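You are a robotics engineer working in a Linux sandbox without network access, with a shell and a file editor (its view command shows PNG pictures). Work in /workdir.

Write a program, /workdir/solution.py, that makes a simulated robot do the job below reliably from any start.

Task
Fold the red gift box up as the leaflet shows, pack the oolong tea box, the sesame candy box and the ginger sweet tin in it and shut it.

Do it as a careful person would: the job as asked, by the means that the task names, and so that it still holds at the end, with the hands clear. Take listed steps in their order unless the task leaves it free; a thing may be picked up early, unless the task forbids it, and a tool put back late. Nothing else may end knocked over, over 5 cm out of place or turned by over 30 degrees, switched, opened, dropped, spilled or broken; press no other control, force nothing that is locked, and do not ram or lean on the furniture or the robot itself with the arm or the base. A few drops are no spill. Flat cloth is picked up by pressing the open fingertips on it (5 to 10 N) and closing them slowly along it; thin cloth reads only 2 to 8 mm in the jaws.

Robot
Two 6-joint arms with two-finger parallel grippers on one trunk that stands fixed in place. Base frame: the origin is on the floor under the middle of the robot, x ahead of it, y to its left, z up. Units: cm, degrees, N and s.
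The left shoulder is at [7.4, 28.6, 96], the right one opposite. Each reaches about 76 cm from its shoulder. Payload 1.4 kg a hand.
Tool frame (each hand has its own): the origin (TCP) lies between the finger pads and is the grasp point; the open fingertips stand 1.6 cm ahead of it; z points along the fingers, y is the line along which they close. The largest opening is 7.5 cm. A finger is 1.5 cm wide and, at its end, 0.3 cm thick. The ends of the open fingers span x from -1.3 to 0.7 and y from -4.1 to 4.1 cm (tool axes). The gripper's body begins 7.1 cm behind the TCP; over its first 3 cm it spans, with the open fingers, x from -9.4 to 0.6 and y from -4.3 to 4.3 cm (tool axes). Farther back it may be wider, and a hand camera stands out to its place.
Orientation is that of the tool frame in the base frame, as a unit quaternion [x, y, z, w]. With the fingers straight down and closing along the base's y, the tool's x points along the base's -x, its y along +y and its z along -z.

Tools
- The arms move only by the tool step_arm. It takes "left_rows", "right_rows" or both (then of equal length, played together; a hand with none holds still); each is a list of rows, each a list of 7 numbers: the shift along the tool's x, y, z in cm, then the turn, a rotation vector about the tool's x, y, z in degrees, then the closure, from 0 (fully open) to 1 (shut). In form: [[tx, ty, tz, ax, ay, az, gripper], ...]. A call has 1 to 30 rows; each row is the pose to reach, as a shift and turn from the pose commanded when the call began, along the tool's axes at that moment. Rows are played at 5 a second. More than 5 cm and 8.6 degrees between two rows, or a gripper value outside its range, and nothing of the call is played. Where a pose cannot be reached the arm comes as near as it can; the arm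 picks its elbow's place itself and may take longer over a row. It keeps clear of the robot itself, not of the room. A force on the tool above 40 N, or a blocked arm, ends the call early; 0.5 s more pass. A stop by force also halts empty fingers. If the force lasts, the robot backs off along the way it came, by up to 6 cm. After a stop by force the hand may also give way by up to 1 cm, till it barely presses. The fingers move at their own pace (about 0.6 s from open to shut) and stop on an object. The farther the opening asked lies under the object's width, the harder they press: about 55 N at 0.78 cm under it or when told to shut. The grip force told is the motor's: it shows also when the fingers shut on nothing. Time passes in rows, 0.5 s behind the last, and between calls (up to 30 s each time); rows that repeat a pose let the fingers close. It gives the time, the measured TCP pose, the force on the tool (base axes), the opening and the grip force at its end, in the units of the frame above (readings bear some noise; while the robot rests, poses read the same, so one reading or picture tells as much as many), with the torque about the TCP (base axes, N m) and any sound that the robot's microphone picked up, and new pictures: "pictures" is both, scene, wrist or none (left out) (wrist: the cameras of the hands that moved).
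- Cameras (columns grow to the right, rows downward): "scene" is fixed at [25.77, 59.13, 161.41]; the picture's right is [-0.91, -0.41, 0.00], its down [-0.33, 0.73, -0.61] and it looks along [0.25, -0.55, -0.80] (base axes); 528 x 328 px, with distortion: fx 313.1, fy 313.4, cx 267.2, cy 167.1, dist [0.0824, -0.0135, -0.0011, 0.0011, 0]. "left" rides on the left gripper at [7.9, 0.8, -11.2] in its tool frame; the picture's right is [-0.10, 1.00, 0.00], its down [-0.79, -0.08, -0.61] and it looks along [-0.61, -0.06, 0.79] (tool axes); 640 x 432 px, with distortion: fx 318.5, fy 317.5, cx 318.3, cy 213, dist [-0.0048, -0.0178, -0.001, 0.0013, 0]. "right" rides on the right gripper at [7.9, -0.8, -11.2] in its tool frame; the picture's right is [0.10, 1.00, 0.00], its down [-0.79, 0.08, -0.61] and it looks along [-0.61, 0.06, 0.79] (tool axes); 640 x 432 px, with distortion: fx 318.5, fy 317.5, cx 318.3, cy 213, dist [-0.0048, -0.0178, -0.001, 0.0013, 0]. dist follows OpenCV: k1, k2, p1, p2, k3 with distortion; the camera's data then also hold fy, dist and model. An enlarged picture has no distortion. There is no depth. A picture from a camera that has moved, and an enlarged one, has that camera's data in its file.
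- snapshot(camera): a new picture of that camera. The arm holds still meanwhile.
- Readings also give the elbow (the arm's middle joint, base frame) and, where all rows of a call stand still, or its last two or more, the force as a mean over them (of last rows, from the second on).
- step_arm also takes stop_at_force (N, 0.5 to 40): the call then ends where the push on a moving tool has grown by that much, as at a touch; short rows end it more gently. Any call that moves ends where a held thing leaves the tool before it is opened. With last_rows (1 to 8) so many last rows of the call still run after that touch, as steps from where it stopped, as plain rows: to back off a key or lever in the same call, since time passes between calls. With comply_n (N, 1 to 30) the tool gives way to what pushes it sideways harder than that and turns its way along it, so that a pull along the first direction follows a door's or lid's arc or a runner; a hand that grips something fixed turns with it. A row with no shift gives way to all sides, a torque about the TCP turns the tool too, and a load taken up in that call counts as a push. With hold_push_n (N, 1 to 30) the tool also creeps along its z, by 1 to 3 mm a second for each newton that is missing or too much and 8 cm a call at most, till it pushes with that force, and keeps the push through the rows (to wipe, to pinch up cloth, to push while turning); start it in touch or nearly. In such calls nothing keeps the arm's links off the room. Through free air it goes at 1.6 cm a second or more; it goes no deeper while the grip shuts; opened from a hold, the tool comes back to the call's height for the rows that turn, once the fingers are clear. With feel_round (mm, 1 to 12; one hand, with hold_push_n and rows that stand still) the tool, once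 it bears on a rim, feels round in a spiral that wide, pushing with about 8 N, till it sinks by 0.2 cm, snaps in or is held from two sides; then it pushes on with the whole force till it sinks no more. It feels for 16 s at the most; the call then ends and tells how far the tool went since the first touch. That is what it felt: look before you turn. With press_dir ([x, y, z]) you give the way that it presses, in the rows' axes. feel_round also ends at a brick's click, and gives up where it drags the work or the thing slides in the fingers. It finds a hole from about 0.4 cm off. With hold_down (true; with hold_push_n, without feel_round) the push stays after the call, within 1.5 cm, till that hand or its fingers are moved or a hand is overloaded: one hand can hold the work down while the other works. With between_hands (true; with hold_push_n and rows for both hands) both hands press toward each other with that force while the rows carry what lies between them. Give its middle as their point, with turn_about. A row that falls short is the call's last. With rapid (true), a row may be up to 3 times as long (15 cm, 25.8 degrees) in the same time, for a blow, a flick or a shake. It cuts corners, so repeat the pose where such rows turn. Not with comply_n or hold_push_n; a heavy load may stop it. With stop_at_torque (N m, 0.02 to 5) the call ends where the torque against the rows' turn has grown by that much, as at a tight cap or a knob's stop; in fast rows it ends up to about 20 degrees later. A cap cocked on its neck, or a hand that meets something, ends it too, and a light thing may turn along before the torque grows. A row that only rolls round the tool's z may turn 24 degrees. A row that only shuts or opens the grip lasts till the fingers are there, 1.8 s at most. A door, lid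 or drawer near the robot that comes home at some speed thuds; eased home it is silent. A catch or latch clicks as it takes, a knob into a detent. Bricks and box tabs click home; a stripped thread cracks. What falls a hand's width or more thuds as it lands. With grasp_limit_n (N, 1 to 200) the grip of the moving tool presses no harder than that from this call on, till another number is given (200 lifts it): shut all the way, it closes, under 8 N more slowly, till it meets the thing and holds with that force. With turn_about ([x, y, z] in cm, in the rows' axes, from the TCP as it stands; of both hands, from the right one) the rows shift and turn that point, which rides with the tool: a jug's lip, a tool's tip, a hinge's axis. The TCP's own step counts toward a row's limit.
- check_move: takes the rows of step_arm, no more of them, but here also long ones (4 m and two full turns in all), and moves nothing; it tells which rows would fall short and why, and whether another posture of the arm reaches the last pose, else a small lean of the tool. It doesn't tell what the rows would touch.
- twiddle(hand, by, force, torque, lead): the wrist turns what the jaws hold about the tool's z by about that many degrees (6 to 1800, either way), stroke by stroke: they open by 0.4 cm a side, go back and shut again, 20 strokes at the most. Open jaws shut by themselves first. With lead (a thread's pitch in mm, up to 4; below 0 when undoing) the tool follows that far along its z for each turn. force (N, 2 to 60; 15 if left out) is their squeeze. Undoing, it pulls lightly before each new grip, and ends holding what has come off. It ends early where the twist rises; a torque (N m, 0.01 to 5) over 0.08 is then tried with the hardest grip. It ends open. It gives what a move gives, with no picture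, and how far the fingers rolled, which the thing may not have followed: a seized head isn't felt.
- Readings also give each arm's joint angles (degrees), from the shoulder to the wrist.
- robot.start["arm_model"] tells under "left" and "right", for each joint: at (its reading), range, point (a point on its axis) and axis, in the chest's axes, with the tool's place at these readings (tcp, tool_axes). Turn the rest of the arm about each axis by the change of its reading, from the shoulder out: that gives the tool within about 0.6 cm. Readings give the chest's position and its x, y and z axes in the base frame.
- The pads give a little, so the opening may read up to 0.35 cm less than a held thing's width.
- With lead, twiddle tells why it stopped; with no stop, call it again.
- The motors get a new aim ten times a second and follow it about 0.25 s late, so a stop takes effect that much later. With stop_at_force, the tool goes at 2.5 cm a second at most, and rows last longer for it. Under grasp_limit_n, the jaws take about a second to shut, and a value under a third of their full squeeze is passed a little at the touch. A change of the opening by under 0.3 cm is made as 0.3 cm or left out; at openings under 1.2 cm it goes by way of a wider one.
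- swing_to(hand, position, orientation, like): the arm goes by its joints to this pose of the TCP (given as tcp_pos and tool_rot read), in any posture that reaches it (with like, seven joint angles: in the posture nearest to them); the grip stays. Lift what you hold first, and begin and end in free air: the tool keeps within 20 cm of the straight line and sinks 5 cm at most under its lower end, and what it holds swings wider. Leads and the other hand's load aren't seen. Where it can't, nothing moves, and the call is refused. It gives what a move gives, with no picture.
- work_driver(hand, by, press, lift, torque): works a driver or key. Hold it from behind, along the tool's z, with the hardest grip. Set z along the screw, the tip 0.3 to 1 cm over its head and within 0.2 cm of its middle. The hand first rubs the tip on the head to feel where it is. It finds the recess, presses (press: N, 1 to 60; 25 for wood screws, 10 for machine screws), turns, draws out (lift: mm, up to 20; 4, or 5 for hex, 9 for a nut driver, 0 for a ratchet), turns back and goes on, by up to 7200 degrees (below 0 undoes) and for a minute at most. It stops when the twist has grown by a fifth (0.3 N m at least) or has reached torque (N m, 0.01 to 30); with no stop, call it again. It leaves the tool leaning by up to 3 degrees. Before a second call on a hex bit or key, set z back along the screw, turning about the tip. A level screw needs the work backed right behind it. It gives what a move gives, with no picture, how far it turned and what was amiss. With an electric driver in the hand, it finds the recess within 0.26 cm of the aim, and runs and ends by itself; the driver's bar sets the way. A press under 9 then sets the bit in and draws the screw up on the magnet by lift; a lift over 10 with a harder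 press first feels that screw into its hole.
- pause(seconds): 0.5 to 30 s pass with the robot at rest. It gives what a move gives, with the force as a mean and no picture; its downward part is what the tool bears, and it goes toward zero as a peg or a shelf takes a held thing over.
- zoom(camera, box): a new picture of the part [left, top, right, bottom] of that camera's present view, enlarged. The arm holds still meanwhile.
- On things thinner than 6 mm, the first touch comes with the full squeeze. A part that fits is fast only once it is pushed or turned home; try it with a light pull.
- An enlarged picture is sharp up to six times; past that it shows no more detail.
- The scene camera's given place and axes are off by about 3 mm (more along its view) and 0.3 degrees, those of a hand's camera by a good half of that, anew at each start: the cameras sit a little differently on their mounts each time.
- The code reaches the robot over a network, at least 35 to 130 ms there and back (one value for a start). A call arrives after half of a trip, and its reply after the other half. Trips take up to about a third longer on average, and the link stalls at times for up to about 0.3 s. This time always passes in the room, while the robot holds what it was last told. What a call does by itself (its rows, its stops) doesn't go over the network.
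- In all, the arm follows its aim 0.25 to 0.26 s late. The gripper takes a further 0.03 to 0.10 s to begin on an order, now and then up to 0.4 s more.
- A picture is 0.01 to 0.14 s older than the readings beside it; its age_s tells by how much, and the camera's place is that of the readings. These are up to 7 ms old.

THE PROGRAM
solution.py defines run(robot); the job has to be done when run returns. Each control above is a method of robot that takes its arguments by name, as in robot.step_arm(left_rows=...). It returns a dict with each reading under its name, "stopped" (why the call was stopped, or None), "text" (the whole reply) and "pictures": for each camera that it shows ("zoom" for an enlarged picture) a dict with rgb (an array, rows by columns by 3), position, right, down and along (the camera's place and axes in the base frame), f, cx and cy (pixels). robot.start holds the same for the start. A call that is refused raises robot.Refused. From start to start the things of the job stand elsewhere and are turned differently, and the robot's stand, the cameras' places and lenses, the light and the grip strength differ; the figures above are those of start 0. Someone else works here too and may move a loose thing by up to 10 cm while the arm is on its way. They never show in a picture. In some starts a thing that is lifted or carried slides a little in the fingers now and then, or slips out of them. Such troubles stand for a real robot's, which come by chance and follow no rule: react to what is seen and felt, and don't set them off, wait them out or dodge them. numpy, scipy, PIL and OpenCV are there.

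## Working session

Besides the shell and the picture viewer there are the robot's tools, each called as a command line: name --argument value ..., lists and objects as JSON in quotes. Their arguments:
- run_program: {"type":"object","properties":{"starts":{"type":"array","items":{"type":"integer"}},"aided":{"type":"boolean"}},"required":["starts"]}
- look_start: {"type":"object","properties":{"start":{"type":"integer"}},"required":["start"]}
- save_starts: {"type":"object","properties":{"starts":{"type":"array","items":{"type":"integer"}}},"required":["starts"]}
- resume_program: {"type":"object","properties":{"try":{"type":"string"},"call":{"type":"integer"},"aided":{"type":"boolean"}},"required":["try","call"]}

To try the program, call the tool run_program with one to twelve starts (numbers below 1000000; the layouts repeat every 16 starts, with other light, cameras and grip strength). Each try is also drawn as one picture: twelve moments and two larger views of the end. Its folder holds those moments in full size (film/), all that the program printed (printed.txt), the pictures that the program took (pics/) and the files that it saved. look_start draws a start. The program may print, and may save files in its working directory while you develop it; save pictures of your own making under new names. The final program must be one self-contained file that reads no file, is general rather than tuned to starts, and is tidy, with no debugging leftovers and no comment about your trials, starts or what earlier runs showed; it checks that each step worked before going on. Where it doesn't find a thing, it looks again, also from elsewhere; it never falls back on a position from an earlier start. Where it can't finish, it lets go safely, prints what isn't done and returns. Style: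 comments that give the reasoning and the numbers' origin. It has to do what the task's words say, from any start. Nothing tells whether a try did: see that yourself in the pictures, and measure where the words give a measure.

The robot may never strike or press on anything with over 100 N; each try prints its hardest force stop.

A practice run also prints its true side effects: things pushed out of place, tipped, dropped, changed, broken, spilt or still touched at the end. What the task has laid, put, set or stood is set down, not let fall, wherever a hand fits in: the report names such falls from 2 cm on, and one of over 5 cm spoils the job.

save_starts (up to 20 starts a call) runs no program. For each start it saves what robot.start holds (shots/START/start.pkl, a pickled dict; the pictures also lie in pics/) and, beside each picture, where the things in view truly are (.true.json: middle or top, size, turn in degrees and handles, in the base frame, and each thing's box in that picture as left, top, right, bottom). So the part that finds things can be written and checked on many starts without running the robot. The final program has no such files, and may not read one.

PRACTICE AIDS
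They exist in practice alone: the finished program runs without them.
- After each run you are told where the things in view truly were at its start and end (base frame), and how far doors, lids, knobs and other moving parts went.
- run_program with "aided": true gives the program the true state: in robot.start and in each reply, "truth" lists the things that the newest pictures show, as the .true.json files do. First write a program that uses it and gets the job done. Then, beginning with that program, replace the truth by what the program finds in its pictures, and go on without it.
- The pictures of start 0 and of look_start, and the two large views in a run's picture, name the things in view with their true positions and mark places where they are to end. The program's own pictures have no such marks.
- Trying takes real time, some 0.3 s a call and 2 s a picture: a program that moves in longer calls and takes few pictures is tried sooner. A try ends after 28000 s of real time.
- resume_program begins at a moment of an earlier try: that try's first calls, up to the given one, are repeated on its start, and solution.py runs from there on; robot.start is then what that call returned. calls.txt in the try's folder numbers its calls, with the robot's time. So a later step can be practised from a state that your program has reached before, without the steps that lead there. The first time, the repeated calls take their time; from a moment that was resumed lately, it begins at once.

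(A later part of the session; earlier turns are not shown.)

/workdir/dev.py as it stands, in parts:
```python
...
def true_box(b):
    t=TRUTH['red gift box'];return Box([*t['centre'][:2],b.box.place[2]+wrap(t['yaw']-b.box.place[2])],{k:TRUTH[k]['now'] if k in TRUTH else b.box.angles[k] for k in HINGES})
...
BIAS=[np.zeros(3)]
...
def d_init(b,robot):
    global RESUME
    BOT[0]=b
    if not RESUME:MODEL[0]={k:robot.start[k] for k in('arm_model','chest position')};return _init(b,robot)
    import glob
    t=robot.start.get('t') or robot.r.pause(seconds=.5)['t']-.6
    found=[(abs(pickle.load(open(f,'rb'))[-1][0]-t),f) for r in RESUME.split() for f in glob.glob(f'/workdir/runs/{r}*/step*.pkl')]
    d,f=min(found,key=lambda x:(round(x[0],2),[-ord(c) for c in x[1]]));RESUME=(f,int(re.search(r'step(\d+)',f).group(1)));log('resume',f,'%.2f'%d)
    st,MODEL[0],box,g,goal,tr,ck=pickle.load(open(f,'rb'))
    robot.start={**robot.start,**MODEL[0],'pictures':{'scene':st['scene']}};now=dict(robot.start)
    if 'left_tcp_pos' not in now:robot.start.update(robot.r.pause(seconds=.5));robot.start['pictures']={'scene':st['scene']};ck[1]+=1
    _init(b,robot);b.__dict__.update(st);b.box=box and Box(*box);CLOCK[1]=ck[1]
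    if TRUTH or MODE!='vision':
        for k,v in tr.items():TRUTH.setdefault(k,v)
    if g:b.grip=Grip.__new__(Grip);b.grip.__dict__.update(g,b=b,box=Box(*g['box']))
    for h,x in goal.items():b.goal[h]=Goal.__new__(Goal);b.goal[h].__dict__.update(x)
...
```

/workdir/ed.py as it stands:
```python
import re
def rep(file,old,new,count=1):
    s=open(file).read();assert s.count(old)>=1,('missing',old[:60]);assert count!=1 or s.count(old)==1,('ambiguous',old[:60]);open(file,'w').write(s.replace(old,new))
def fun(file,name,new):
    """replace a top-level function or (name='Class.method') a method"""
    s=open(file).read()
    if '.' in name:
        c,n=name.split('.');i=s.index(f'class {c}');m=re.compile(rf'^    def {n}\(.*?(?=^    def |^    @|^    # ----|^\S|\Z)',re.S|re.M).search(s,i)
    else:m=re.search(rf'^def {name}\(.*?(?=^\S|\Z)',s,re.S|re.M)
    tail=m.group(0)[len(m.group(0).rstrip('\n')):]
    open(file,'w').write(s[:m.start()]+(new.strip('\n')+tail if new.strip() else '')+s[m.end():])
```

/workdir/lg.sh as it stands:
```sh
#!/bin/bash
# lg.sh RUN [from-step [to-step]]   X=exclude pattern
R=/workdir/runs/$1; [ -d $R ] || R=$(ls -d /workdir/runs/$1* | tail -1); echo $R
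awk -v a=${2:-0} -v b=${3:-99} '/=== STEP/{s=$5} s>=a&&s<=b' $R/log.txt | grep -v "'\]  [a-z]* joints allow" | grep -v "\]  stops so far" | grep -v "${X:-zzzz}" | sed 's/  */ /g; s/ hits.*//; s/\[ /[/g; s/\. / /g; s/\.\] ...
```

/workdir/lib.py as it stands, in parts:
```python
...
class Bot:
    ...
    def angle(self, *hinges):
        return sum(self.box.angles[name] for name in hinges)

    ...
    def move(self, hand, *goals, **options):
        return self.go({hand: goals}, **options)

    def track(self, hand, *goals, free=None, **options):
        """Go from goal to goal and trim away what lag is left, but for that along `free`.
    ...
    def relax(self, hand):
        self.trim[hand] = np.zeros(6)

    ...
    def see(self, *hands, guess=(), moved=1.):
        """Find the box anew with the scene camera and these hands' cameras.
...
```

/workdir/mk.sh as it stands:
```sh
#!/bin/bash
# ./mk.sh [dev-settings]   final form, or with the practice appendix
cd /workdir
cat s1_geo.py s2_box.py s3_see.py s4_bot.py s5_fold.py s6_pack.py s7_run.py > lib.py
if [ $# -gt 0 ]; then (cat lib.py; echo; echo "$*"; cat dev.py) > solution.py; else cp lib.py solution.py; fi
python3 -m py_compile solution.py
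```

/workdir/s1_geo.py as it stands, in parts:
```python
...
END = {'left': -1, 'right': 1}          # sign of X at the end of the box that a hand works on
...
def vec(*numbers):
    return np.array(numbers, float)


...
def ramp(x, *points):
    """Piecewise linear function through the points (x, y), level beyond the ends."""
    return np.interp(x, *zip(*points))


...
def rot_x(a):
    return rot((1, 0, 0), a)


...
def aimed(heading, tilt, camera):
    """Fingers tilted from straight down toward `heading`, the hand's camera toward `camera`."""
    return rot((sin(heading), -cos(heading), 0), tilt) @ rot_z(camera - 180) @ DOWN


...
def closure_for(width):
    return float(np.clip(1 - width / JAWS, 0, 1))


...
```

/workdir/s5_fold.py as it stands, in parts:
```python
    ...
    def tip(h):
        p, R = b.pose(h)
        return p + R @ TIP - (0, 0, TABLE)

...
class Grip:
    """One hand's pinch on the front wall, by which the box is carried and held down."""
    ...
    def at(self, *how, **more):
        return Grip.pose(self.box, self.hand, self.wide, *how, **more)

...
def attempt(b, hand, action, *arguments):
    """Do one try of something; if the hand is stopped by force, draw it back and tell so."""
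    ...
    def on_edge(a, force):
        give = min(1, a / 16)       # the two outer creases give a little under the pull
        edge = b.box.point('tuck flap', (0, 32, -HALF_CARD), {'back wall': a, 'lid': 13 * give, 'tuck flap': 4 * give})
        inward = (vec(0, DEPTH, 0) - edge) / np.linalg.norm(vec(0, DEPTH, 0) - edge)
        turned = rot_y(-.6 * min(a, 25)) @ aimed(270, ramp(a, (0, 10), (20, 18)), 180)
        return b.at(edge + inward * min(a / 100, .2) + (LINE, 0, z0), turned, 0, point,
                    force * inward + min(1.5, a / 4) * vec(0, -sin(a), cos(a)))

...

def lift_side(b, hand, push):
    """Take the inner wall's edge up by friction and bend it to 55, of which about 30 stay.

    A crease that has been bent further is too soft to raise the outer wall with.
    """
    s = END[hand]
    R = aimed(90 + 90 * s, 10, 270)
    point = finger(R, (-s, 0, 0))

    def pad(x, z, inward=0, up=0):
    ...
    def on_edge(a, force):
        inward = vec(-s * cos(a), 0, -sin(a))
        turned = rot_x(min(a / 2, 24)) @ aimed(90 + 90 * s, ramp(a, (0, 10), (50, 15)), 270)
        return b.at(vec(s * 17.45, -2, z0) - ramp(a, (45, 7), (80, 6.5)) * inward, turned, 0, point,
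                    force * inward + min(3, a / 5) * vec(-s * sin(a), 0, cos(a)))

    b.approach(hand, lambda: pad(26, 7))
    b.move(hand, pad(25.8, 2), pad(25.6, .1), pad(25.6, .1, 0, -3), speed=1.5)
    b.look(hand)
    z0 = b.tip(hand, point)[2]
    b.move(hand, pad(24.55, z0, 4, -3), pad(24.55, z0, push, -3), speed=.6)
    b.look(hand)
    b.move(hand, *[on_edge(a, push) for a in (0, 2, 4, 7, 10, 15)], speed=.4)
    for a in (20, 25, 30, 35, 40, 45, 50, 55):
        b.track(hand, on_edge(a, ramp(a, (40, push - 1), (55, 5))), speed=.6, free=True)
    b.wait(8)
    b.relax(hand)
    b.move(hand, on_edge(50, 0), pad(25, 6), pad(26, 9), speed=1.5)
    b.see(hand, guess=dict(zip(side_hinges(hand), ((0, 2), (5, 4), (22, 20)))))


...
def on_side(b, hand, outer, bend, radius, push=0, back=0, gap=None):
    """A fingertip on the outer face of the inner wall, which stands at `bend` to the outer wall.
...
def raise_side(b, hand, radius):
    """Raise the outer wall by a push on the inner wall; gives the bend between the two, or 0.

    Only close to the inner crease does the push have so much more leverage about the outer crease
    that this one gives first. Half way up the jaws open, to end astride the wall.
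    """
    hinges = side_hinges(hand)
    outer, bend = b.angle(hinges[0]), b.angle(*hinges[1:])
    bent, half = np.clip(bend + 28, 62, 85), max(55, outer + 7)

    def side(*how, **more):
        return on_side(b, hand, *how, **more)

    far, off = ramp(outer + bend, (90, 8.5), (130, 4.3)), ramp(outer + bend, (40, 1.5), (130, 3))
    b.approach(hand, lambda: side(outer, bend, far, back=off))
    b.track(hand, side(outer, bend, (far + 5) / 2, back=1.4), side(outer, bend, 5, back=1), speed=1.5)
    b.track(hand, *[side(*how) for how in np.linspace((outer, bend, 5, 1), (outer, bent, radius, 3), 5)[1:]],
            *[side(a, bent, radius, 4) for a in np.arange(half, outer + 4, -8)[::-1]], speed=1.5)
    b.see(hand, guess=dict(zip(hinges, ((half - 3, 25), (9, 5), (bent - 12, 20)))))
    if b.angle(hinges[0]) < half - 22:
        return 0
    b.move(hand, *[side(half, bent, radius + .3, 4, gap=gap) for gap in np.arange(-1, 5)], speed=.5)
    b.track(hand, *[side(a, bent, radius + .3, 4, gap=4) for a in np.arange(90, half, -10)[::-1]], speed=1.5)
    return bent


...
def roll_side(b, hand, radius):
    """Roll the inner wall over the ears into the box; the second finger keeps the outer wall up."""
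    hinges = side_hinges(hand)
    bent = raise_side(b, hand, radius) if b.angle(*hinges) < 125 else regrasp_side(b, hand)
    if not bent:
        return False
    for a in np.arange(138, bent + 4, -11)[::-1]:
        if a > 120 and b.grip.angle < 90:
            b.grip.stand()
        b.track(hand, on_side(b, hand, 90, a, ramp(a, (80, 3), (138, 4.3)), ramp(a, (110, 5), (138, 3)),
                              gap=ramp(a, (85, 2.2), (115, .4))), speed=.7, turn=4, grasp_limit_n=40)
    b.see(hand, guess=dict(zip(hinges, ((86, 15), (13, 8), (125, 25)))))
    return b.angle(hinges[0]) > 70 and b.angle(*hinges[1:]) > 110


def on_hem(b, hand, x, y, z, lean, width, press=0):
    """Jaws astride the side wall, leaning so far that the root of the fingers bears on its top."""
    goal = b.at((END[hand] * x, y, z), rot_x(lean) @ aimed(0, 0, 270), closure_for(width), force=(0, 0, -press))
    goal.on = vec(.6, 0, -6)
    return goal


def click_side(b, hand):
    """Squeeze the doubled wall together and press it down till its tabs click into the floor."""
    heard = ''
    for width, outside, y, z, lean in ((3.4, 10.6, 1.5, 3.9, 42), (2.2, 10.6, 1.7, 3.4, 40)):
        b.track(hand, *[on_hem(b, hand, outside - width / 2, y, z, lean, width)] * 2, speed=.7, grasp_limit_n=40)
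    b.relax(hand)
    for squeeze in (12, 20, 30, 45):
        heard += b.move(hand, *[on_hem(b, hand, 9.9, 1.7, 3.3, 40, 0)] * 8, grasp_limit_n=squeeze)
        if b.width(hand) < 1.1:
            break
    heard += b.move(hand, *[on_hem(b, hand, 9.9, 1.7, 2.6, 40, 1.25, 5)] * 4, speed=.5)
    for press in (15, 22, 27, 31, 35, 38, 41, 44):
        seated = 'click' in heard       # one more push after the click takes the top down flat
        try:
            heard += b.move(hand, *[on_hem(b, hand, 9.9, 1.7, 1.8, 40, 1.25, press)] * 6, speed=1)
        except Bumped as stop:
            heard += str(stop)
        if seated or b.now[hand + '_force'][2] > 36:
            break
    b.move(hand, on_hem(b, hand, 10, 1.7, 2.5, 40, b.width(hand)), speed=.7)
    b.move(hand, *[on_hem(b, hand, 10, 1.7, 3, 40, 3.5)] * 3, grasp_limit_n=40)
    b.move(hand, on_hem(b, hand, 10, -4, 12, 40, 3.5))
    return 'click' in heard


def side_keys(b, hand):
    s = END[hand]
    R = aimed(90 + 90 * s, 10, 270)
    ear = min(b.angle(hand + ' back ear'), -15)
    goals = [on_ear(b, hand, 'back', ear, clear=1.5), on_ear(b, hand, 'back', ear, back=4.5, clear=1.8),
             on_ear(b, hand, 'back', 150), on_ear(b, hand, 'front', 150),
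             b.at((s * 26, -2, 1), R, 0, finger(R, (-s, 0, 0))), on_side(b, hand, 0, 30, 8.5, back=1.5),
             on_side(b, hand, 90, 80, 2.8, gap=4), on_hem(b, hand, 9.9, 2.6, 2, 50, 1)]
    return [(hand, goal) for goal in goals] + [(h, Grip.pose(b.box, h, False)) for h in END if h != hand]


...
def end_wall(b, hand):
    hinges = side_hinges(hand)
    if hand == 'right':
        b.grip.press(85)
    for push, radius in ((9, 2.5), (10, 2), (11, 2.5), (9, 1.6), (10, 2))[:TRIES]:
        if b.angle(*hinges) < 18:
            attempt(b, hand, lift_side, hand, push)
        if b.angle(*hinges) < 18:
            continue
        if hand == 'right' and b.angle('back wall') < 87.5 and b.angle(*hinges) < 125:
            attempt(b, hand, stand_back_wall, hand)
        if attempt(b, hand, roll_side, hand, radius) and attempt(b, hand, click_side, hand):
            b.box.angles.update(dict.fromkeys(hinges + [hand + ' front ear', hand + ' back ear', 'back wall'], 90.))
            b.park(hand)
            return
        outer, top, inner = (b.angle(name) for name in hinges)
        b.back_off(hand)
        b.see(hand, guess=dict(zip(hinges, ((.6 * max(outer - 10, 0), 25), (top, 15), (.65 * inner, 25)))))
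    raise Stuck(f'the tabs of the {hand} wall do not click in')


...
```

```bash
cd /workdir
python3 - <<'E'
from ed import *
rep('s5_fold.py',"bend it to 55, of which about 30 stay.","bend it to 65, of which about 30 stay.")
rep('s5_fold.py',"""    for a in (20, 25, 30, 35, 40, 45, 50, 55):
        b.track(hand, on_edge(a, ramp(a, (40, push - 1), (55, 5))), speed=.6, free=True)""",
"""    for a in range(20, 66, 5):
        b.track(hand, on_edge(a, ramp(a, (45, push - 1), (65, 4.5))), speed=.6, free=True)""")
rep('s5_fold.py',"((0, 2), (5, 4), (22, 20))","((0, 2), (3, 4), (26, 20))")
rep('s5_fold.py',"""    b.move(hand, *[side(half, bent, radius + .3, 4, gap=gap) for gap in np.arange(-1, 5)], speed=.5)
    b.track(hand, *[side(a, bent, radius + .3, 4, gap=4) for a in np.arange(90, half, -10)[::-1]], speed=1.5)
    return bent""",
"""    bent = np.clip(b.angle(*hinges[1:]) + 15, 45, bent)
    b.track(hand, side(half, bent, (radius + ROLL) / 2, 2), side(half, bent, ROLL, 2), speed=1)
    b.move(hand, *[side(half, bent, ROLL, 2, gap=gap) for gap in np.arange(-1, 5)], speed=.5)
    b.track(hand, *[side(a, bent + (a - half) / 2, ROLL, 2.5, gap=4) for a in np.arange(90, half, -10)[::-1]], speed=1.5)
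    return bent + (90 - half) / 2""")
rep('s5_fold.py',"""        b.track(hand, on_side(b, hand, 90, a, ramp(a, (80, 3), (138, 4.3)), ramp(a, (110, 5), (138, 3)),
                              gap=ramp(a, (85, 2.2), (115, .4))), speed=.7, turn=4, grasp_limit_n=40)
    b.see(hand, guess=dict(zip(hinges, ((86, 15), (13, 8), (125, 25)))))
    return b.angle(hinges[0]) > 70 and b.angle(*hinges[1:]) > 110""",
"""        b.track(hand, on_side(b, hand, 90, a, ROLL, 3, gap=ramp(a, (85, 2.2), (115, .4))),
                speed=.7, turn=4, grasp_limit_n=40)
    # The camera sees little of a wall between the fingers, but a wall that has caught on the
    # ears holds the fingertips up.
    b.box.angles.update(zip(hinges, (89, 13, 122)))
    return b.tip(hand)[2] < 5.8""")
rep('s5_fold.py',"def lift_side(b, hand, push):","ROLL = 4.8      # pushed so far from its crease, the inner wall bends there and not at the wall's top\n\n\ndef lift_side(b, hand, push):")
fun('s5_fold.py','on_hem','''def on_hem(b, hand, x, y, z, width, press=0, lean=38):
    """Jaws astride the side wall; with their tips 2.7 cm up, the root of the fingers bears on its top."""
    goal = b.at((END[hand] * x, y, z), rot_x(lean) @ aimed(0, 0, 270), closure_for(width), force=(0, 0, -press))
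    goal.on = vec(.6, 0, -6)
    return goal
''')
fun('s5_fold.py','click_side','''def close_hem(b, hand):
    """Squeeze the doubled wall till it is three cards thick: only then are the tabs over the slots."""
    for width, y, z in ((3.3, .8, 3.6), (2.1, 1.4, 3.2)):
        b.track(hand, *[on_hem(b, hand, 10.6 - width / 2, y, z, width)] * 2, speed=.7, grasp_limit_n=40)
    b.relax(hand)
    heard = ''
    for squeeze in (18, 30, 45, 45, 45, 45, 45, 45):
        heard += b.move(hand, *[on_hem(b, hand, 9.9, 1.4, 3.1, 0, -4 * (squeeze > 30))] * 7, grasp_limit_n=squeeze)
        shut = b.width(hand) < 1.02
        # Tabs that scrape the floor have to lift the inner wall, which the pads let it do only when loose.
        heard += b.move(hand, *[on_hem(b, hand, 9.9, 1.4, 2.9, 0, 3)] * 4, speed=.5, grasp_limit_n=2)
        if shut:
            break
    return shut, heard


def click_side(b, hand):
    """Close the doubled wall and press it down till its tabs click into the floor."""
    shut, heard = close_hem(b, hand)
    for press, width in ((8, 0), (14, 0), (20, 0), (25, 0), (29, 0), (29, 1.25), (33, 1.25), (37, 1.25)) * shut:
        seated = 'click' in heard and press > 20     # one more push after the click takes the top down flat
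        try:
            heard += b.move(hand, *[on_hem(b, hand, 9.9, 1.4, 1.8, width, press)] * 6, speed=.7)
        except Bumped as stop:
            heard += str(stop)
            break
        if seated or b.now[hand + '_force'][2] > 35:
            break
    unloaded = on_hem(b, hand, 10, 1.4, 2.7, 0)
    unloaded.closure = None     # a hand that lets go while it presses would fall on the wall
    b.move(hand, unloaded, unloaded, speed=1)
    b.move(hand, *[on_hem(b, hand, 9.5, 1.4, 3, 4)] * 3, grasp_limit_n=40)
    b.move(hand, on_hem(b, hand, 9.5, -3.5, 12, 4))
    return 'click' in heard
''')
rep('s5_fold.py',"on_side(b, hand, 90, 80, 2.8, gap=4), on_hem(b, hand, 9.9, 2.6, 2, 50, 1)]","on_side(b, hand, 90, 80, ROLL, gap=4), on_hem(b, hand, 9.9, 1.4, 2, 1)]")
rep('s5_fold.py',"""        if b.angle(*hinges) < 18:
            attempt(b, hand, lift_side, hand, push)
        if b.angle(*hinges) < 18:""","""        if b.angle(*hinges) < 15:
            attempt(b, hand, lift_side, hand, push)
        if b.angle(*hinges) < 15:""")
rep('dev.py',"    if g:b.grip=Grip.__new__","    if box and 'red gift box' in tr:BIAS[0]=np.clip(b.box.place-true_box(b).place,-1.3,1.3)\n    if g:b.grip=Grip.__new__")
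E
grep -n "^def ramp" -A4 s1_geo.py | head -8; grep -n "^def closure_for" -A3 s*.py; ./mk.sh "MODE='hybrid';RESUME='079';STOP=5;FILM=('click_side','close_hem');WATCH='right (outer|wall top|inner)';TRIES=1"
```

```text
53:def ramp(x, *points):
54-    """Piecewise linear function through the points (x, y), level beyond the ends."""
55-    return np.interp(x, *zip(*points))
56-
57-
s1_geo.py:102:def closure_for(width):
s1_geo.py-103-    return float(np.clip(1 - width / JAWS, 0, 1))
s1_geo.py-104-
s1_geo.py-105-
--
solution.py:102:def closure_for(width):
solution.py-103-    return float(np.clip(1 - width / JAWS, 0, 1))
solution.py-104-
solution.py-105-
```

resume_program --try "079_start47" --call 282 --aided true

```text
start 47: the program ran to its end; ended at 681 s after 176 calls; force stops 0; side effects: gift box right side is still touched; gift box right roll is still touched; gift box right inner is still touched; gift box left inner is still touched; picture: runs/082_start47/film.png
truly, at the start (base frame, cm): red gift box middle [48.7, 10.7, 74.1], turned 4.0 degrees; oolong tea box middle [50.7, -26.3, 75.5], turned 30.0 degrees; red gift box inside top [48.7, 11.1, 74.3], turned 4.0 degrees; sesame candy box middle [46.9, -19.7, 75.3], turned 30.0 degrees; ginger sweet tin middle [43.0, -12.9, 75.3], turned 30.0 degrees; red gift box left inner wall middle [27.6, 9.2, 74.1], turned to 0.0 degrees (shut 90.0, open 0.0); red gift box left wall top middle [31.3, 9.5, 74.1], turned to 0.0 degrees (shut 90.0, open 0.0); red gift box left outer wall middle [35.0, 9.7, 74.1], turned to 0.0 degrees (shut 90.0, open 0.0); red gift box left front ear middle [36.6, 0.1, 74.1], turned to -0.0 degrees (shut 90.0, open 0.0); red gift box left back ear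 middle [35.2, 19.4, 74.1], turned to 0.0 degrees (shut 90.0, open 0.0); red gift box front wall middle [49.4, 1.0, 74.1], turned to 0.0 degrees (shut 90.0, open 0.0); red gift box left lid wing middle [35.6, 29.3, 74.1], turned to 0.0 degrees (shut 90.0, open 0.0); red gift box back wall middle [48.0, 20.5, 74.1], turned to -0.0 degrees (shut 90.0, open 0.0); gift tray middle [46.9, -19.7, 74.7], turned 30.0 degrees; red gift box lid middle [47.3, 30.1, 74.1], turned to 0.0 degrees (shut 90.0, open 0.0); red gift box right front ear middle [62.3, 2.0, 74.1], turned to -0.0 degrees (shut 90.0, open 0.0)
truly, at the end (base frame, cm): red gift box middle [27.9, -23.7, 87.3], turned -70.0 degrees; oolong tea box middle [50.7, -26.3, 75.5], turned 30.0 degrees; sesame candy box middle [46.9, -19.7, 75.3], turned 30.0 degrees; red gift box right inner wall middle [34.5, -30.4, 97.3], turned to 114.0 degrees (shut 90.0, open 0.0); red gift box right outer wall middle [32.9, -33.0, 94.7], turned to 48.5 degrees (shut 90.0, open 0.0); red gift box right front ear middle [29.2, -30.1, 96.2], turned to 94.6 degrees (shut 90.0, open 0.0); red gift box right wall top middle [34.9, -33.5, 97.8], turned to 1.7 degrees (shut 90.0, open 0.0); red gift box right back ear middle [36.1, -30.2, 92.2], turned to 86.9 degrees (shut 90.0, open 0.0); red gift box front wall middle [23.8, -22.1, 93.3], turned to 84.6 degrees (shut 90.0, open 0.0); red gift box right lid wing middle [45.5, -26.7, 96.1], turned to 1.1 degrees (shut 90.0, open 0.0); red gift box back wall middle [35.3, -21.8, 85.9], turned to 80.0 degrees (shut 90.0, open 0.0); red gift box lid middle [41.8, -16.8, 90.8], turned to -12.0 degrees (shut 90.0, open 0.0); red gift box tuck flap middle [48.6, -12.1, 95.0], turned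 to -1.3 degrees (shut 90.0, open 0.0); red gift box left front ear middle [19.7, -11.3, 87.5], turned to -0.7 degrees (shut 90.0, open 0.0); red gift box left outer wall middle [23.7, -12.1, 81.3], turned to 2.1 degrees (shut 90.0, open 0.0); red gift box left back ear middle [32.0, -11.2, 79.5], turned to -19.8 degrees (shut 90.0, open 0.0)
truly, parts that move: red gift box left inner wall turns from 90 (shut) to 0 (open) degrees: 0 at the start, 0 to 0 on the way, -0 at the end; red gift box left wall top turns from 90 (shut) to 0 (open) degrees: 0 at the start, 0 to 8.8 on the way, 3.1 at the end; red gift box left outer wall turns from 90 (shut) to 0 (open) degrees: 0 at the start, 0 to 2.4 on the way, 2.1 at the end; red gift box left front ear turns from 90 (shut) to 0 (open) degrees: -0 at the start, -1.3 to -0 on the way, -0.7 at the end; red gift box left back ear turns from 90 (shut) to 0 (open) degrees: 0 at the start, -19.9 to 0 on the way, -19.8 at the end; red gift box front wall turns from 90 (shut) to 0 (open) degrees: 0 at the start, 0 to 92.1 on the way, 84.6 at the end; red gift box left lid wing turns from 90 (shut) to 0 (open) degrees: 0 at the start, 0 to 0.6 on the way, 0.6 at the end; red gift box back wall turns from 90 (shut) to 0 (open) degrees: -0 at the start, -0 to 92.1 on the way, 80 at the end
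Giving up: the tabs of the right wall do not click in. Not done: lock the side wall on the right; fold the ears in on the left; lock the side wall on the left; fold the lid's tuck flap; set the box ready for packing; pack the oolong tea box; pack the sesame candy box; pack the ginger sweet tin; fold the lid's left wing; fold the lid's right wing; shut the lid.
```

```bash
cd /workdir; N=999 W=150 ./lg.sh 082 0 | sed 's/stopped in row/stop row/; s/the commanded pose.*//; s/true tip.*//' | grep -v "go lift_side\|stand_back\|hands_off"
```

```text
/workdir/runs/082_start47
0  resume /workdir/runs/079_start47/step4.pkl 0.40
282  === STEP 4 end_wall right real 0
283  go press:1298 l tip [-5.9 -7.2 3.3] goal [-5.8 -6.8 3.6] F [1.6 -2.2 10.2] w 0.22
287  see lift_side:1800 [44.1 23.9 -87.5] err [-0 -0 -0.1] Rfrontear=99(94)
308  see lift_side:1812 [44.2 24.5 -86.6] err [0 -0.1 -0.3] Rfrontear=98(94) Router=-1(-0) Rwalltop=3(0) Rinner=39(39)
323  go raise_side:1859 r tip [25.5 -1.8 4.2] goal [26.1 -0.6 4 ] F [0 0.1 1.5] w 0.00
326  see raise_side:1859 [44.4 24.7 -85.1] err [-0 -0.1 0.2] Rfrontear=98(94)
327  go raise_side:1860 r tip [24.3 -2 3.1] goal [24.1 -2 3.1] F [0.1 0.3 -0.5] w 0.00
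328  go raise_side:1860 r tip [22.5 -2.1 2.4] goal [22.5 -2 2.3] F [1.3 -1.8 1.2] w 0.00
329  go raise_side:1861 r tip [20.7 -2 3 ] goal [21 -2 3] F [1.1 -3.4 1.6] w 0.00
330  go raise_side:1861 r tip [19.6 -1.8 3.4] goal [20.2 -2 2.9] F [0.3 0.3 -1.3] w 0.00
331  go raise_side:1861 r tip [19.2 -1.8 3.1] goal [19.6 -2 2.7] F [-0.1 2.2 0 ] w 0.00
332  go raise_side:1861 r tip [18.8 -1.7 3 ] goal [19 -2 2.3] F [1.2 0.2 1.5] w 0.00
333  go raise_side:1861 r tip [18.5 -2.2 3.1] goal [18.6 -2 3.5] F [0.4 4 -3.2] w 0.00
334  go raise_side:1861 r tip [18.1 -2.2 4.1] goal [18 -2 4.6] F [0.8 0.4 -1.4] w 0.00
335  go raise_side:1861 r tip [17.7 -2.3 4.9] goal [17.3 -2 5.7] F [0.6 0.8 -1.9] w 0.00
336  go raise_side:1861 r tip [16.7 -2.3 6.2] goal [16.5 -2 6.6] F [2.2 1.1 -1 ] w 0.00
337  go raise_side:1861 r tip [15.9 -2.3 7 ] goal [15.5 -2 7.4] F [3 -0.6 -0.7] w 0.00
338  go raise_side:1861 r tip [14.7 -2.1 7.8] goal [14.5 -2 8 ] F [-0.2 3.6 0 ] w 0.00
339  go raise_side:1861 r tip [13.4 -2.1 8.5] goal [13.3 -2 8.5] F [4 -1.6 0.6] w 0.00
343  see raise_side:1863 [44.4 24.6 -85.3] err [0.1 -0.1 -0 ] Rfrontear=98(94) Router=60(59) Rwalltop=9(6) Rinner=53(55)
344  go raise_side:1867 r tip [13.3 -1.7 9.2] goal [12.7 -2 9.5] F [1.7 -0.2 -1.2] w 0.00
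345  go raise_side:1867 r tip [12.1 -1.9 10.3] goal [12.1 -2 10.4] F [2.3 -1 -0.2] w 0.00
346  go raise_side:1868 r tip [14.1 -1.1 9.5] goal [15.1 -0.9 8.5] F [-0 -0.3 0.9] w 7.50
347  go raise_side:1869 r tip [13.6 -1.2 9.5] goal [14.1 -0.9 8.6] F [1.9 -2.1 1.6] w 7.50
348  go raise_side:1869 r tip [12.1 -1.2 8.7] goal [12.2 -1 8.5] F [2.2 -2.1 1.7] w 7.50
349  go raise_side:1869 r tip [10.6 -0.9 7.4] goal [10.4 -0.7 7.8] F [3.2 -3.8 1.7] w 7.50
350  go raise_side:1869 r tip [9.2 -0.4 6.4] goal [8.8 -0.4 6.8] F [2.8 -2.2 1.1] w 7.50
351  go roll_side:1893 r tip [9.4 -0.1 5.9] goal [8.8 -0.3 6.3] F [0.8 -2.2 1.8] w 7.50
352  go roll_side:1893 r tip [9.1 -0.3 5.3] goal [8.5 -0.3 5.8] F [3.8 -3.8 1.5] w 6.61
353  go roll_side:1893 r tip [8.6 -0.4 5.3] goal [8.4 -0.3 5.3] F [3.7 -2.6 1 ] w 6.55
354  go stand:1303 l tip [-5.8 -7 3.4] goal [-5.3 -6.8 3.6] F [-0.4 -1.9 3.1] w 0.22
355  go stand:1303 l tip [-5.9 -6.8 3.5] goal [-5.3 -6.6 3.6] F [-2.4 -2.5 2.6] w 0.22
356  go press:1298 l tip [-5.9 -6.6 3.4] goal [-5.3 -6.6 3.6] F [-3.1 0.1 11.1] w 0.22
357  go roll_side:1893 r tip [8.6 -0.5 5.4] goal [8.6 -0.2 4.7] F [5 -3.3 3.6] w 6.41
358  go roll_side:1893 r tip [8.7 0.1 5.1] goal [8.9 -0 4.2] F [7.1 -6.4 4.5] w 6.44
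359  go close_hem:1911 r tip [8.3 0.7 5.1] goal [8.9 0.8 3.6] F [0.1 -1.6 5.8] w 6.47
362  Rfrontear=94 back=92 Rwalltop=4 Rbackear=124 Router=78 Rinner=111 tilt 0 
363  go close_hem:1911 r tip [8.6 1 5 ] goal [8.9 0.8 3.6] F [11.1 -10.8 7.2] w 6.47
364  go close_hem:1911 r tip [8.6 1.1 4.9] goal [9.5 1.4 3.2] F [1.1 -8.6 9.8] w 6.47
367  Rfrontear=94 back=92 Rwalltop=4 Rbackear=124 Router=78 Rinner=111 tilt 0 
368  go close_hem:1911 r tip [8.6 1.1 4.9] goal [9.5 1.4 3.2] F [-2.3 -5.5 10.7] w 6.47
369  go close_hem:1915 r tip [8.7 1.1 5 ] goal [9.9 1.4 3.1] F [-2 -2.5 5.2] w 6.47
372  Rfrontear=94 back=92 Rwalltop=4 Rbackear=122 Router=77 Rinner=111 tilt 0 
373  go close_hem:1918 r tip [8.5 1.2 4.4] goal [9.9 1.4 2.9] F [-1.4 -1.7 4.8] w 6.44
376  Rfrontear=94 back=92 Rwalltop=5 Rbackear=122 Router=78 Rinner=110 tilt 0 
377  ! close_hem:1915 ['r'] stop row 1 (right hand): the held thing left the tool; 
379  go close_hem:1915 r tip [8.7 1.2 4.4] goal [9.9 1.4 3.1] F [-2.5 -0.5 3.6] w 6.36
382  Rfrontear=94 back=88 Rwalltop=5 Router=76 Rinner=113 tilt 0 
383  go close_hem:1918 r tip [8.7 1.2 4.3] goal [9.9 1.4 2.9] F [2 -4.4 4.2] w 6.38
386  Rfrontear=93 back=88 Rwalltop=5 Router=76 Rinner=112 tilt 0 
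387  go close_hem:1915 r tip [8.8 1.3 4.5] goal [9.9 1.4 3.1] F [-0.8 -2.5 -0.7] w 6.33
390  Rfrontear=92 back=88 Rwalltop=4 Router=76 Rinner=113 tilt 0 
391  go close_hem:1918 r tip [8.7 1.2 4.2] goal [9.9 1.4 2.9] F [1.7 -3.6 5.1] w 6.38
394  Rfrontear=92 back=88 Rwalltop=6 Router=76 Rinner=112 tilt 0 
395  go close_hem:1915 r tip [8.7 1.3 4.4] goal [9.9 1.4 3.1] F [-0.2 -2.9 -1.3] w 6.33
398  Rfrontear=91 back=88 Rwalltop=4 Router=76 Rinner=113 tilt 0 
399  go close_hem:1918 r tip [8.7 1.2 4.2] goal [9.9 1.4 2.9] F [-2.5 -1.2 6.1] w 6.36
402  Rfrontear=91 back=88 Rwalltop=5 Router=77 Rinner=113 tilt 0 
403  go close_hem:1915 r tip [8.7 1.3 4.4] goal [9.9 1.4 3.1] F [0.9 -3.2 -1.1] w 6.33
406  Rfrontear=91 back=88 Rwalltop=4 Router=77 Rinner=114 tilt 0 
407  go close_hem:1918 r tip [8.7 1.2 4.2] goal [9.9 1.4 2.9] F [-2.6 -1 3.9] w 6.33
410  Rfrontear=91 back=88 Rwalltop=5 Router=77 Rinner=113 tilt 0 
411  go close_hem:1915 r tip [8.7 1.3 4.3] goal [9.9 1.4 3.1] F [2.7 -3.8 -1.8] w 6.30
414  Rfrontear=91 back=88 Rwalltop=4 Router=77 Rinner=114 tilt 0 
415  go close_hem:1918 r tip [8.7 1.2 4.1] goal [9.9 1.4 2.9] F [-0.8 -2 5.4] w 6.33
418  Rfrontear=91 back=88 Rwalltop=5 Router=77 Rinner=113 tilt 0 
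419  go close_hem:1915 r tip [8.7 1.3 4.3] goal [9.9 1.4 3.1] F [2.5 -3.8 -0.9] w 6.30
422  Rfrontear=91 back=88 Rwalltop=4 Router=77 Rinner=114 tilt 0 
423  go close_hem:1918 r tip [8.7 1.2 4.1] goal [9.9 1.4 2.9] F [0.1 -2.2 4.5] w 6.30
426  Rfrontear=91 back=88 Rwalltop=5 Router=78 Rinner=113 tilt 0 
427  go close_hem:1915 r tip [8.6 1.3 4.3] goal [9.9 1.4 3.1] F [0.6 -3.2 -1.8] w 6.27
430  Rfrontear=91 back=88 Rwalltop=4 Router=78 Rinner=114 tilt 0 
431  go close_hem:1918 r tip [8.6 1.1 4.1] goal [9.9 1.4 2.9] F [0.5 -2.9 4.7] w 6.30
434  Rfrontear=91 back=88 Rwalltop=5 Router=78 Rinner=114 tilt 0 
435  go click_side:1938 r tip [8.6 1.2 4.2] goal [10 1.4 2.7] F [0.1 -2.4 3.4] w 6.30
438  Rfrontear=91 back=88 Rwalltop=5 Router=78 Rinner=114 tilt 0 
439  go click_side:1939 r tip [8.6 1.2 4.2] goal [9.5 1.4 3 ] F [2.3 -4.3 2.3] w 6.27
442  Rfrontear=91 back=88 Rwalltop=4 Router=78 Rinner=114 tilt 0 
443  go click_side:1940 r tip [10.9 -2.2 7.4] goal [9.5 -3.5 12 ] F [-1.8 5.2 -9.9] w 6.27
446  Lwalltop=4 Rfrontear=90 back=87 Rwalltop=2 Router=77 Rinner=113 tilt 7 
447  go end_wall:1985 r tip [12 -4.5 9.5] goal [10.5 -6.4 15 ] F [1.3 6.3 -13.2] w 6.27
450  see end_wall:1986 [41.5 19.6 -95 ] err [-0 -0.3 0.3] tilt 11 Lwalltop=-0(9) Rfrontear=98(90) Router=134(76) Rwalltop=13(-0) Rinner=80(112)
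450  MISS end_wall:1986 Rfrontear 98(90) Router 134(76) Rinner 80(112)
453  see end_wall:1986 [41.7 20.8 -94.6] err [0.2 0.9 0.7] tilt 12 Router=77(76) Rwalltop=13(-0) Rinner=90(112)
453  learn end_wall:1986 right
453  FAILED Stuck('the tabs of the right wall do not click in')
458  === END real 356
```

```bash
cd /workdir; sed -n 700,935p s5_fold.py
```

```text
def fold_wing(b, hand):
    def wing(angle, *how, **more):
        return on_wing(b, hand, angle, *how, lid=lid, **more)

    keys = [(hand, on_wing(b, hand, a, radius=r)) for a, r in ((-10, 8.5), (60, 4), (150, 4))]
    keys += [(h, Grip.pose(b.box, h, True)) for h in END]
    hold(b, OTHER[hand], b.best_place((42.5, 12, -91), keys), wide=True)
    lid = b.angle('lid')
    fold_flap(b, hand, hand + ' lid wing', wing,
              lambda a: [wing(a - 10, radius=8.5), wing(a - 14, radius=7), wing(a - 20)], ['lid'])
    b.park(hand)


# ----------------------------------------------------------------------------------- side walls

ROLL = 4.8      # pushed so far from its crease, the inner wall bends there and not at the wall's top


def lift_side(b, hand, push):
    """Take the inner wall's edge up by friction and bend it to 65, of which about 30 stay.

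    A crease that has been bent further is too soft to raise the outer wall with.
    """
    s = END[hand]
    R = aimed(90 + 90 * s, 10, 270)
    point = finger(R, (-s, 0, 0))

    def pad(x, z, inward=0, up=0):
        return b.at((s * x, -2, z), R, 0, point, (-s * inward, 0, up))

    def on_edge(a, force):
        inward = vec(-s * cos(a), 0, -sin(a))
        turned = rot_x(min(a / 2, 24)) @ aimed(90 + 90 * s, ramp(a, (0, 10), (50, 15)), 270)
        return b.at(vec(s * 17.45, -2, z0) - ramp(a, (45, 7), (80, 6.5)) * inward, turned, 0, point,
                    force * inward + min(3, a / 5) * vec(-s * sin(a), 0, cos(a)))

    b.approach(hand, lambda: pad(26, 7))
    b.move(hand, pad(25.8, 2), pad(25.6, .1), pad(25.6, .1, 0, -3), speed=1.5)
    b.look(hand)
    z0 = b.tip(hand, point)[2]
    b.move(hand, pad(24.55, z0, 4, -3), pad(24.55, z0, push, -3), speed=.6)
    b.look(hand)
    b.move(hand, *[on_edge(a, push) for a in (0, 2, 4, 7, 10, 15)], speed=.4)
    for a in range(20, 66, 5):
        b.track(hand, on_edge(a, ramp(a, (45, push - 1), (65, 4.5))), speed=.6, free=True)
    b.wait(8)
    b.relax(hand)
    b.move(hand, on_edge(50, 0), pad(25, 6), pad(26, 9), speed=1.5)
    b.see(hand, guess=dict(zip(side_hinges(hand), ((0, 2), (3, 4), (26, 20)))))


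def stand_back_wall(b, hand):
    """Folding the ears has pushed the back wall outward; push it upright again by the lid's wing."""
    s, start = END[hand], b.angle('back wall')
    R = aimed(90 + s * 50, 45, 270 + s * 30)

    def behind(angle, away=0, push=0):
        place = b.box.point(hand + ' lid wing', (s * 13, 20.5, -.8), {'back wall': angle})
        return b.at(place + (s * away, 0, away / 2), R, 1, force=(0, -push, 0))

    b.approach(hand, lambda: behind(start - 8, 5))
    b.move(hand, behind(start - 8), speed=2)
    b.track(hand, *[behind(a, push=1.5) for a in (start, (start + 88) / 2, 88, 91)], speed=1)
    b.relax(hand)
    b.move(hand, behind(86), behind(78), behind(78, 5), speed=1.5)
    b.see(hand, guess={'back wall': (88, 4), 'lid': (b.angle('lid'), 3)})


def on_side(b, hand, outer, bend, radius, push=0, back=0, gap=None):
    """A fingertip on the outer face of the inner wall, which stands at `bend` to the outer wall.
    With `gap`, the jaws are open till the other fingertip stands so far outside the outer wall."""
    s, hinges, turned = END[hand], side_hinges(hand), outer + bend
    tilt = ramp(turned, (40, 50), (75, 48), (110, 40), (145, 30), (175, 27), (195, 18), (215, 7), (230, 0))
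    R = rot_x(ramp(turned, (40, 15), (140, 33), (240, 40))) @ aimed(90 + 90 * s, tilt, 270)
    angles = dict(zip(hinges, (outer, min(bend / 6, 12), bend - min(bend / 6, 12))))
    flat = (s * (17.8 + radius), ramp(turned, (150, -2), (230, 0)), -.25 - back)
    place = np.maximum(b.box.point(hinges[2], flat, angles), (-99, -99, .7))
    closure = 1 if gap is None else closure_for((10.5 + 6.8 * cos(outer) + gap - s * place[0]) / cos(tilt))
    return b.at(place, R, closure, finger(R, (s, 0, 0), closure), push * b.box.normal(hinges[2], angles))


def raise_side(b, hand, radius):
    """Raise the outer wall by a push on the inner wall; gives the bend between the two, or 0.

    Only close to the inner crease does the push have so much more leverage about the outer crease
    that this one gives first. Half way up the jaws open, to end astride the wall.
    """
    hinges = side_hinges(hand)
    outer, bend = b.angle(hinges[0]), b.angle(*hinges[1:])
    bent, half = np.clip(bend + 28, 62, 85), max(55, outer + 7)

    def side(*how, **more):
        return on_side(b, hand, *how, **more)

    far, off = ramp(outer + bend, (90, 8.5), (130, 4.3)), ramp(outer + bend, (40, 1.5), (130, 3))
    b.approach(hand, lambda: side(outer, bend, far, back=off))
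    b.track(hand, side(outer, bend, (far + 5) / 2, back=1.4), side(outer, bend, 5, back=1), speed=1.5)
    b.track(hand, *[side(*how) for how in np.linspace((outer, bend, 5, 1), (outer, bent, radius, 3), 5)[1:]],
            *[side(a, bent, radius, 4) for a in np.arange(half, outer + 4, -8)[::-1]], speed=1.5)
    b.see(hand, guess=dict(zip(hinges, ((half - 3, 25), (9, 5), (bent - 12, 20)))))
    if b.angle(hinges[0]) < half - 22:
        return 0
    bent = np.clip(b.angle(*hinges[1:]) + 15, 45, bent)
    b.track(hand, side(half, bent, (radius + ROLL) / 2, 2), side(half, bent, ROLL, 2), speed=1)
    b.move(hand, *[side(half, bent, ROLL, 2, gap=gap) for gap in np.arange(-1, 5)], speed=.5)
    b.track(hand, *[side(a, bent + (a - half) / 2, ROLL, 2.5, gap=4) for a in np.arange(90, half, -10)[::-1]], speed=1.5)
    return bent + (90 - half) / 2


def regrasp_side(b, hand):
    """A wall that has sprung back from a failed try is taken between the fingers from above."""
    hinges = side_hinges(hand)
    outer, bend = b.angle(hinges[0]), b.angle(*hinges[1:])
    b.approach(hand, lambda: on_side(b, hand, outer, bend, 3.5, back=4, gap=2))
    b.track(hand, on_side(b, hand, outer, bend, 3.5, back=1, gap=2),
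            *[on_side(b, hand, a, max(176 - a, bend + 8), 3.5, 2, gap=-.3)
              for a in np.arange(90, min(outer - 5, 89), -10)[::-1]], speed=1, grasp_limit_n=40)
    return min(130, max(86, bend + 8))


def roll_side(b, hand, radius):
    """Roll the inner wall over the ears into the box; the second finger keeps the outer wall up."""
    hinges = side_hinges(hand)
    bent = raise_side(b, hand, radius) if b.angle(*hinges) < 125 else regrasp_side(b, hand)
    if not bent:
        return False
    for a in np.arange(138, bent + 4, -11)[::-1]:
        if a > 120 and b.grip.angle < 90:
            b.grip.stand()
        b.track(hand, on_side(b, hand, 90, a, ROLL, 3, gap=ramp(a, (85, 2.2), (115, .4))),
                speed=.7, turn=4, grasp_limit_n=40)
    # The camera sees little of a wall between the fingers, but a wall that has caught on the
    # ears holds the fingertips up.
    b.box.angles.update(zip(hinges, (89, 13, 122)))
    return b.tip(hand)[2] < 5.8


def on_hem(b, hand, x, y, z, width, press=0, lean=38):
    """Jaws astride the side wall; with their tips 2.7 cm up, the root of the fingers bears on its top."""
    goal = b.at((END[hand] * x, y, z), rot_x(lean) @ aimed(0, 0, 270), closure_for(width), force=(0, 0, -press))
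    goal.on = vec(.6, 0, -6)
    return goal


def close_hem(b, hand):
    """Squeeze the doubled wall till it is three cards thick: only then are the tabs over the slots."""
    for width, y, z in ((3.3, .8, 3.6), (2.1, 1.4, 3.2)):
        b.track(hand, *[on_hem(b, hand, 10.6 - width / 2, y, z, width)] * 2, speed=.7, grasp_limit_n=40)
    b.relax(hand)
    heard = ''
    for squeeze in (18, 30, 45, 45, 45, 45, 45, 45):
        heard += b.move(hand, *[on_hem(b, hand, 9.9, 1.4, 3.1, 0, -4 * (squeeze > 30))] * 7, grasp_limit_n=squeeze)
        shut = b.width(hand) < 1.02
        # Tabs that scrape the floor have to lift the inner wall, which the pads let it do only when loose.
        heard += b.move(hand, *[on_hem(b, hand, 9.9, 1.4, 2.9, 0, 3)] * 4, speed=.5, grasp_limit_n=2)
        if shut:
            break
    return shut, heard


def click_side(b, hand):
    """Close the doubled wall and press it down till its tabs click into the floor."""
    shut, heard = close_hem(b, hand)
    for press, width in ((8, 0), (14, 0), (20, 0), (25, 0), (29, 0), (29, 1.25), (33, 1.25), (37, 1.25)) * shut:
        seated = 'click' in heard and press > 20     # one more push after the click takes the top down flat
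        try:
            heard += b.move(hand, *[on_hem(b, hand, 9.9, 1.4, 1.8, width, press)] * 6, speed=.7)
        except Bumped as stop:
            heard += str(stop)
            break
        if seated or b.now[hand + '_force'][2] > 35:
            break
    unloaded = on_hem(b, hand, 10, 1.4, 2.7, 0)
    unloaded.closure = None     # a hand that lets go while it presses would fall on the wall
    b.move(hand, unloaded, unloaded, speed=1)
    b.move(hand, *[on_hem(b, hand, 9.5, 1.4, 3, 4)] * 3, grasp_limit_n=40)
    b.move(hand, on_hem(b, hand, 9.5, -3.5, 12, 4))
    return 'click' in heard


def side_keys(b, hand):
    s = END[hand]
    R = aimed(90 + 90 * s, 10, 270)
    ear = min(b.angle(hand + ' back ear'), -15)
    goals = [on_ear(b, hand, 'back', ear, clear=1.5), on_ear(b, hand, 'back', ear, back=4.5, clear=1.8),
             on_ear(b, hand, 'back', 150), on_ear(b, hand, 'front', 150),
             b.at((s * 26, -2, 1), R, 0, finger(R, (-s, 0, 0))), on_side(b, hand, 0, 30, 8.5, back=1.5),
             on_side(b, hand, 90, 80, ROLL, gap=4), on_hem(b, hand, 9.9, 1.4, 2, 1)]
    return [(hand, goal) for goal in goals] + [(h, Grip.pose(b.box, h, False)) for h in END if h != hand]


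RIGHT_PLACE = (44, 22, -88)     # the box's right end and flat side wall lie before the right arm
LEFT_PLACE = (44.5, 12.5, -90)


def end_ears(b, hand):
    """While the first ears are folded the front wall leans outward, to give the hand room."""
    usual, angle = (RIGHT_PLACE, 81) if hand == 'right' else (LEFT_PLACE, 90.5)
    place = b.best_place(usual, side_keys(b, hand))
    if b.grip:
        hold(b, b.grip.hand, place)
    hold(b, OTHER[hand], place, angle)
    fold_ears(b, hand)


def end_wall(b, hand):
    hinges = side_hinges(hand)
    if hand == 'right':
        b.grip.press(85)
    for push, radius in ((9, 2.5), (10, 2), (11, 2.5), (9, 1.6), (10, 2))[:TRIES]:
        if b.angle(*hinges) < 15:
            attempt(b, hand, lift_side, hand, push)
        if b.angle(*hinges) < 15:
            continue
        if hand == 'right' and b.angle('back wall') < 87.5 and b.angle(*hinges) < 125:
            attempt(b, hand, stand_back_wall, hand)
        if attempt(b, hand, roll_side, hand, radius) and attempt(b, hand, click_side, hand):
            b.box.angles.update(dict.fromkeys(hinges + [hand + ' front ear', hand + ' back ear', 'back wall'], 90.))
            b.park(hand)
            return
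        outer, top, inner = (b.angle(name) for name in hinges)
        b.back_off(hand)
        b.see(hand, guess=dict(zip(hinges, ((.6 * max(outer - 10, 0), 25), (top, 15), (.65 * inner, 25)))))
    raise Stuck(f'the tabs of the {hand} wall do not click in')


# -------------------------------------------------------------------------------------- the lid

def on_tuck(b, lid, tuck, radius=4.1, closure=1):
    """The left hand's pinch on the tuck flap; `lid` is the lid's angle to the table."""
    flat = (-4 - .7 * (radius - 4.1), TUCK_CREASE + radius, 0)
    place = b.box.point('tuck flap', flat, {'lid': lid - b.angle('back wall'), 'tuck flap': tuck})
    return b.at(place, rot_x(max(lid + tuck, 100) - 90) @ rot_y(-35) @ DOWN, closure, np.zeros(3))
```

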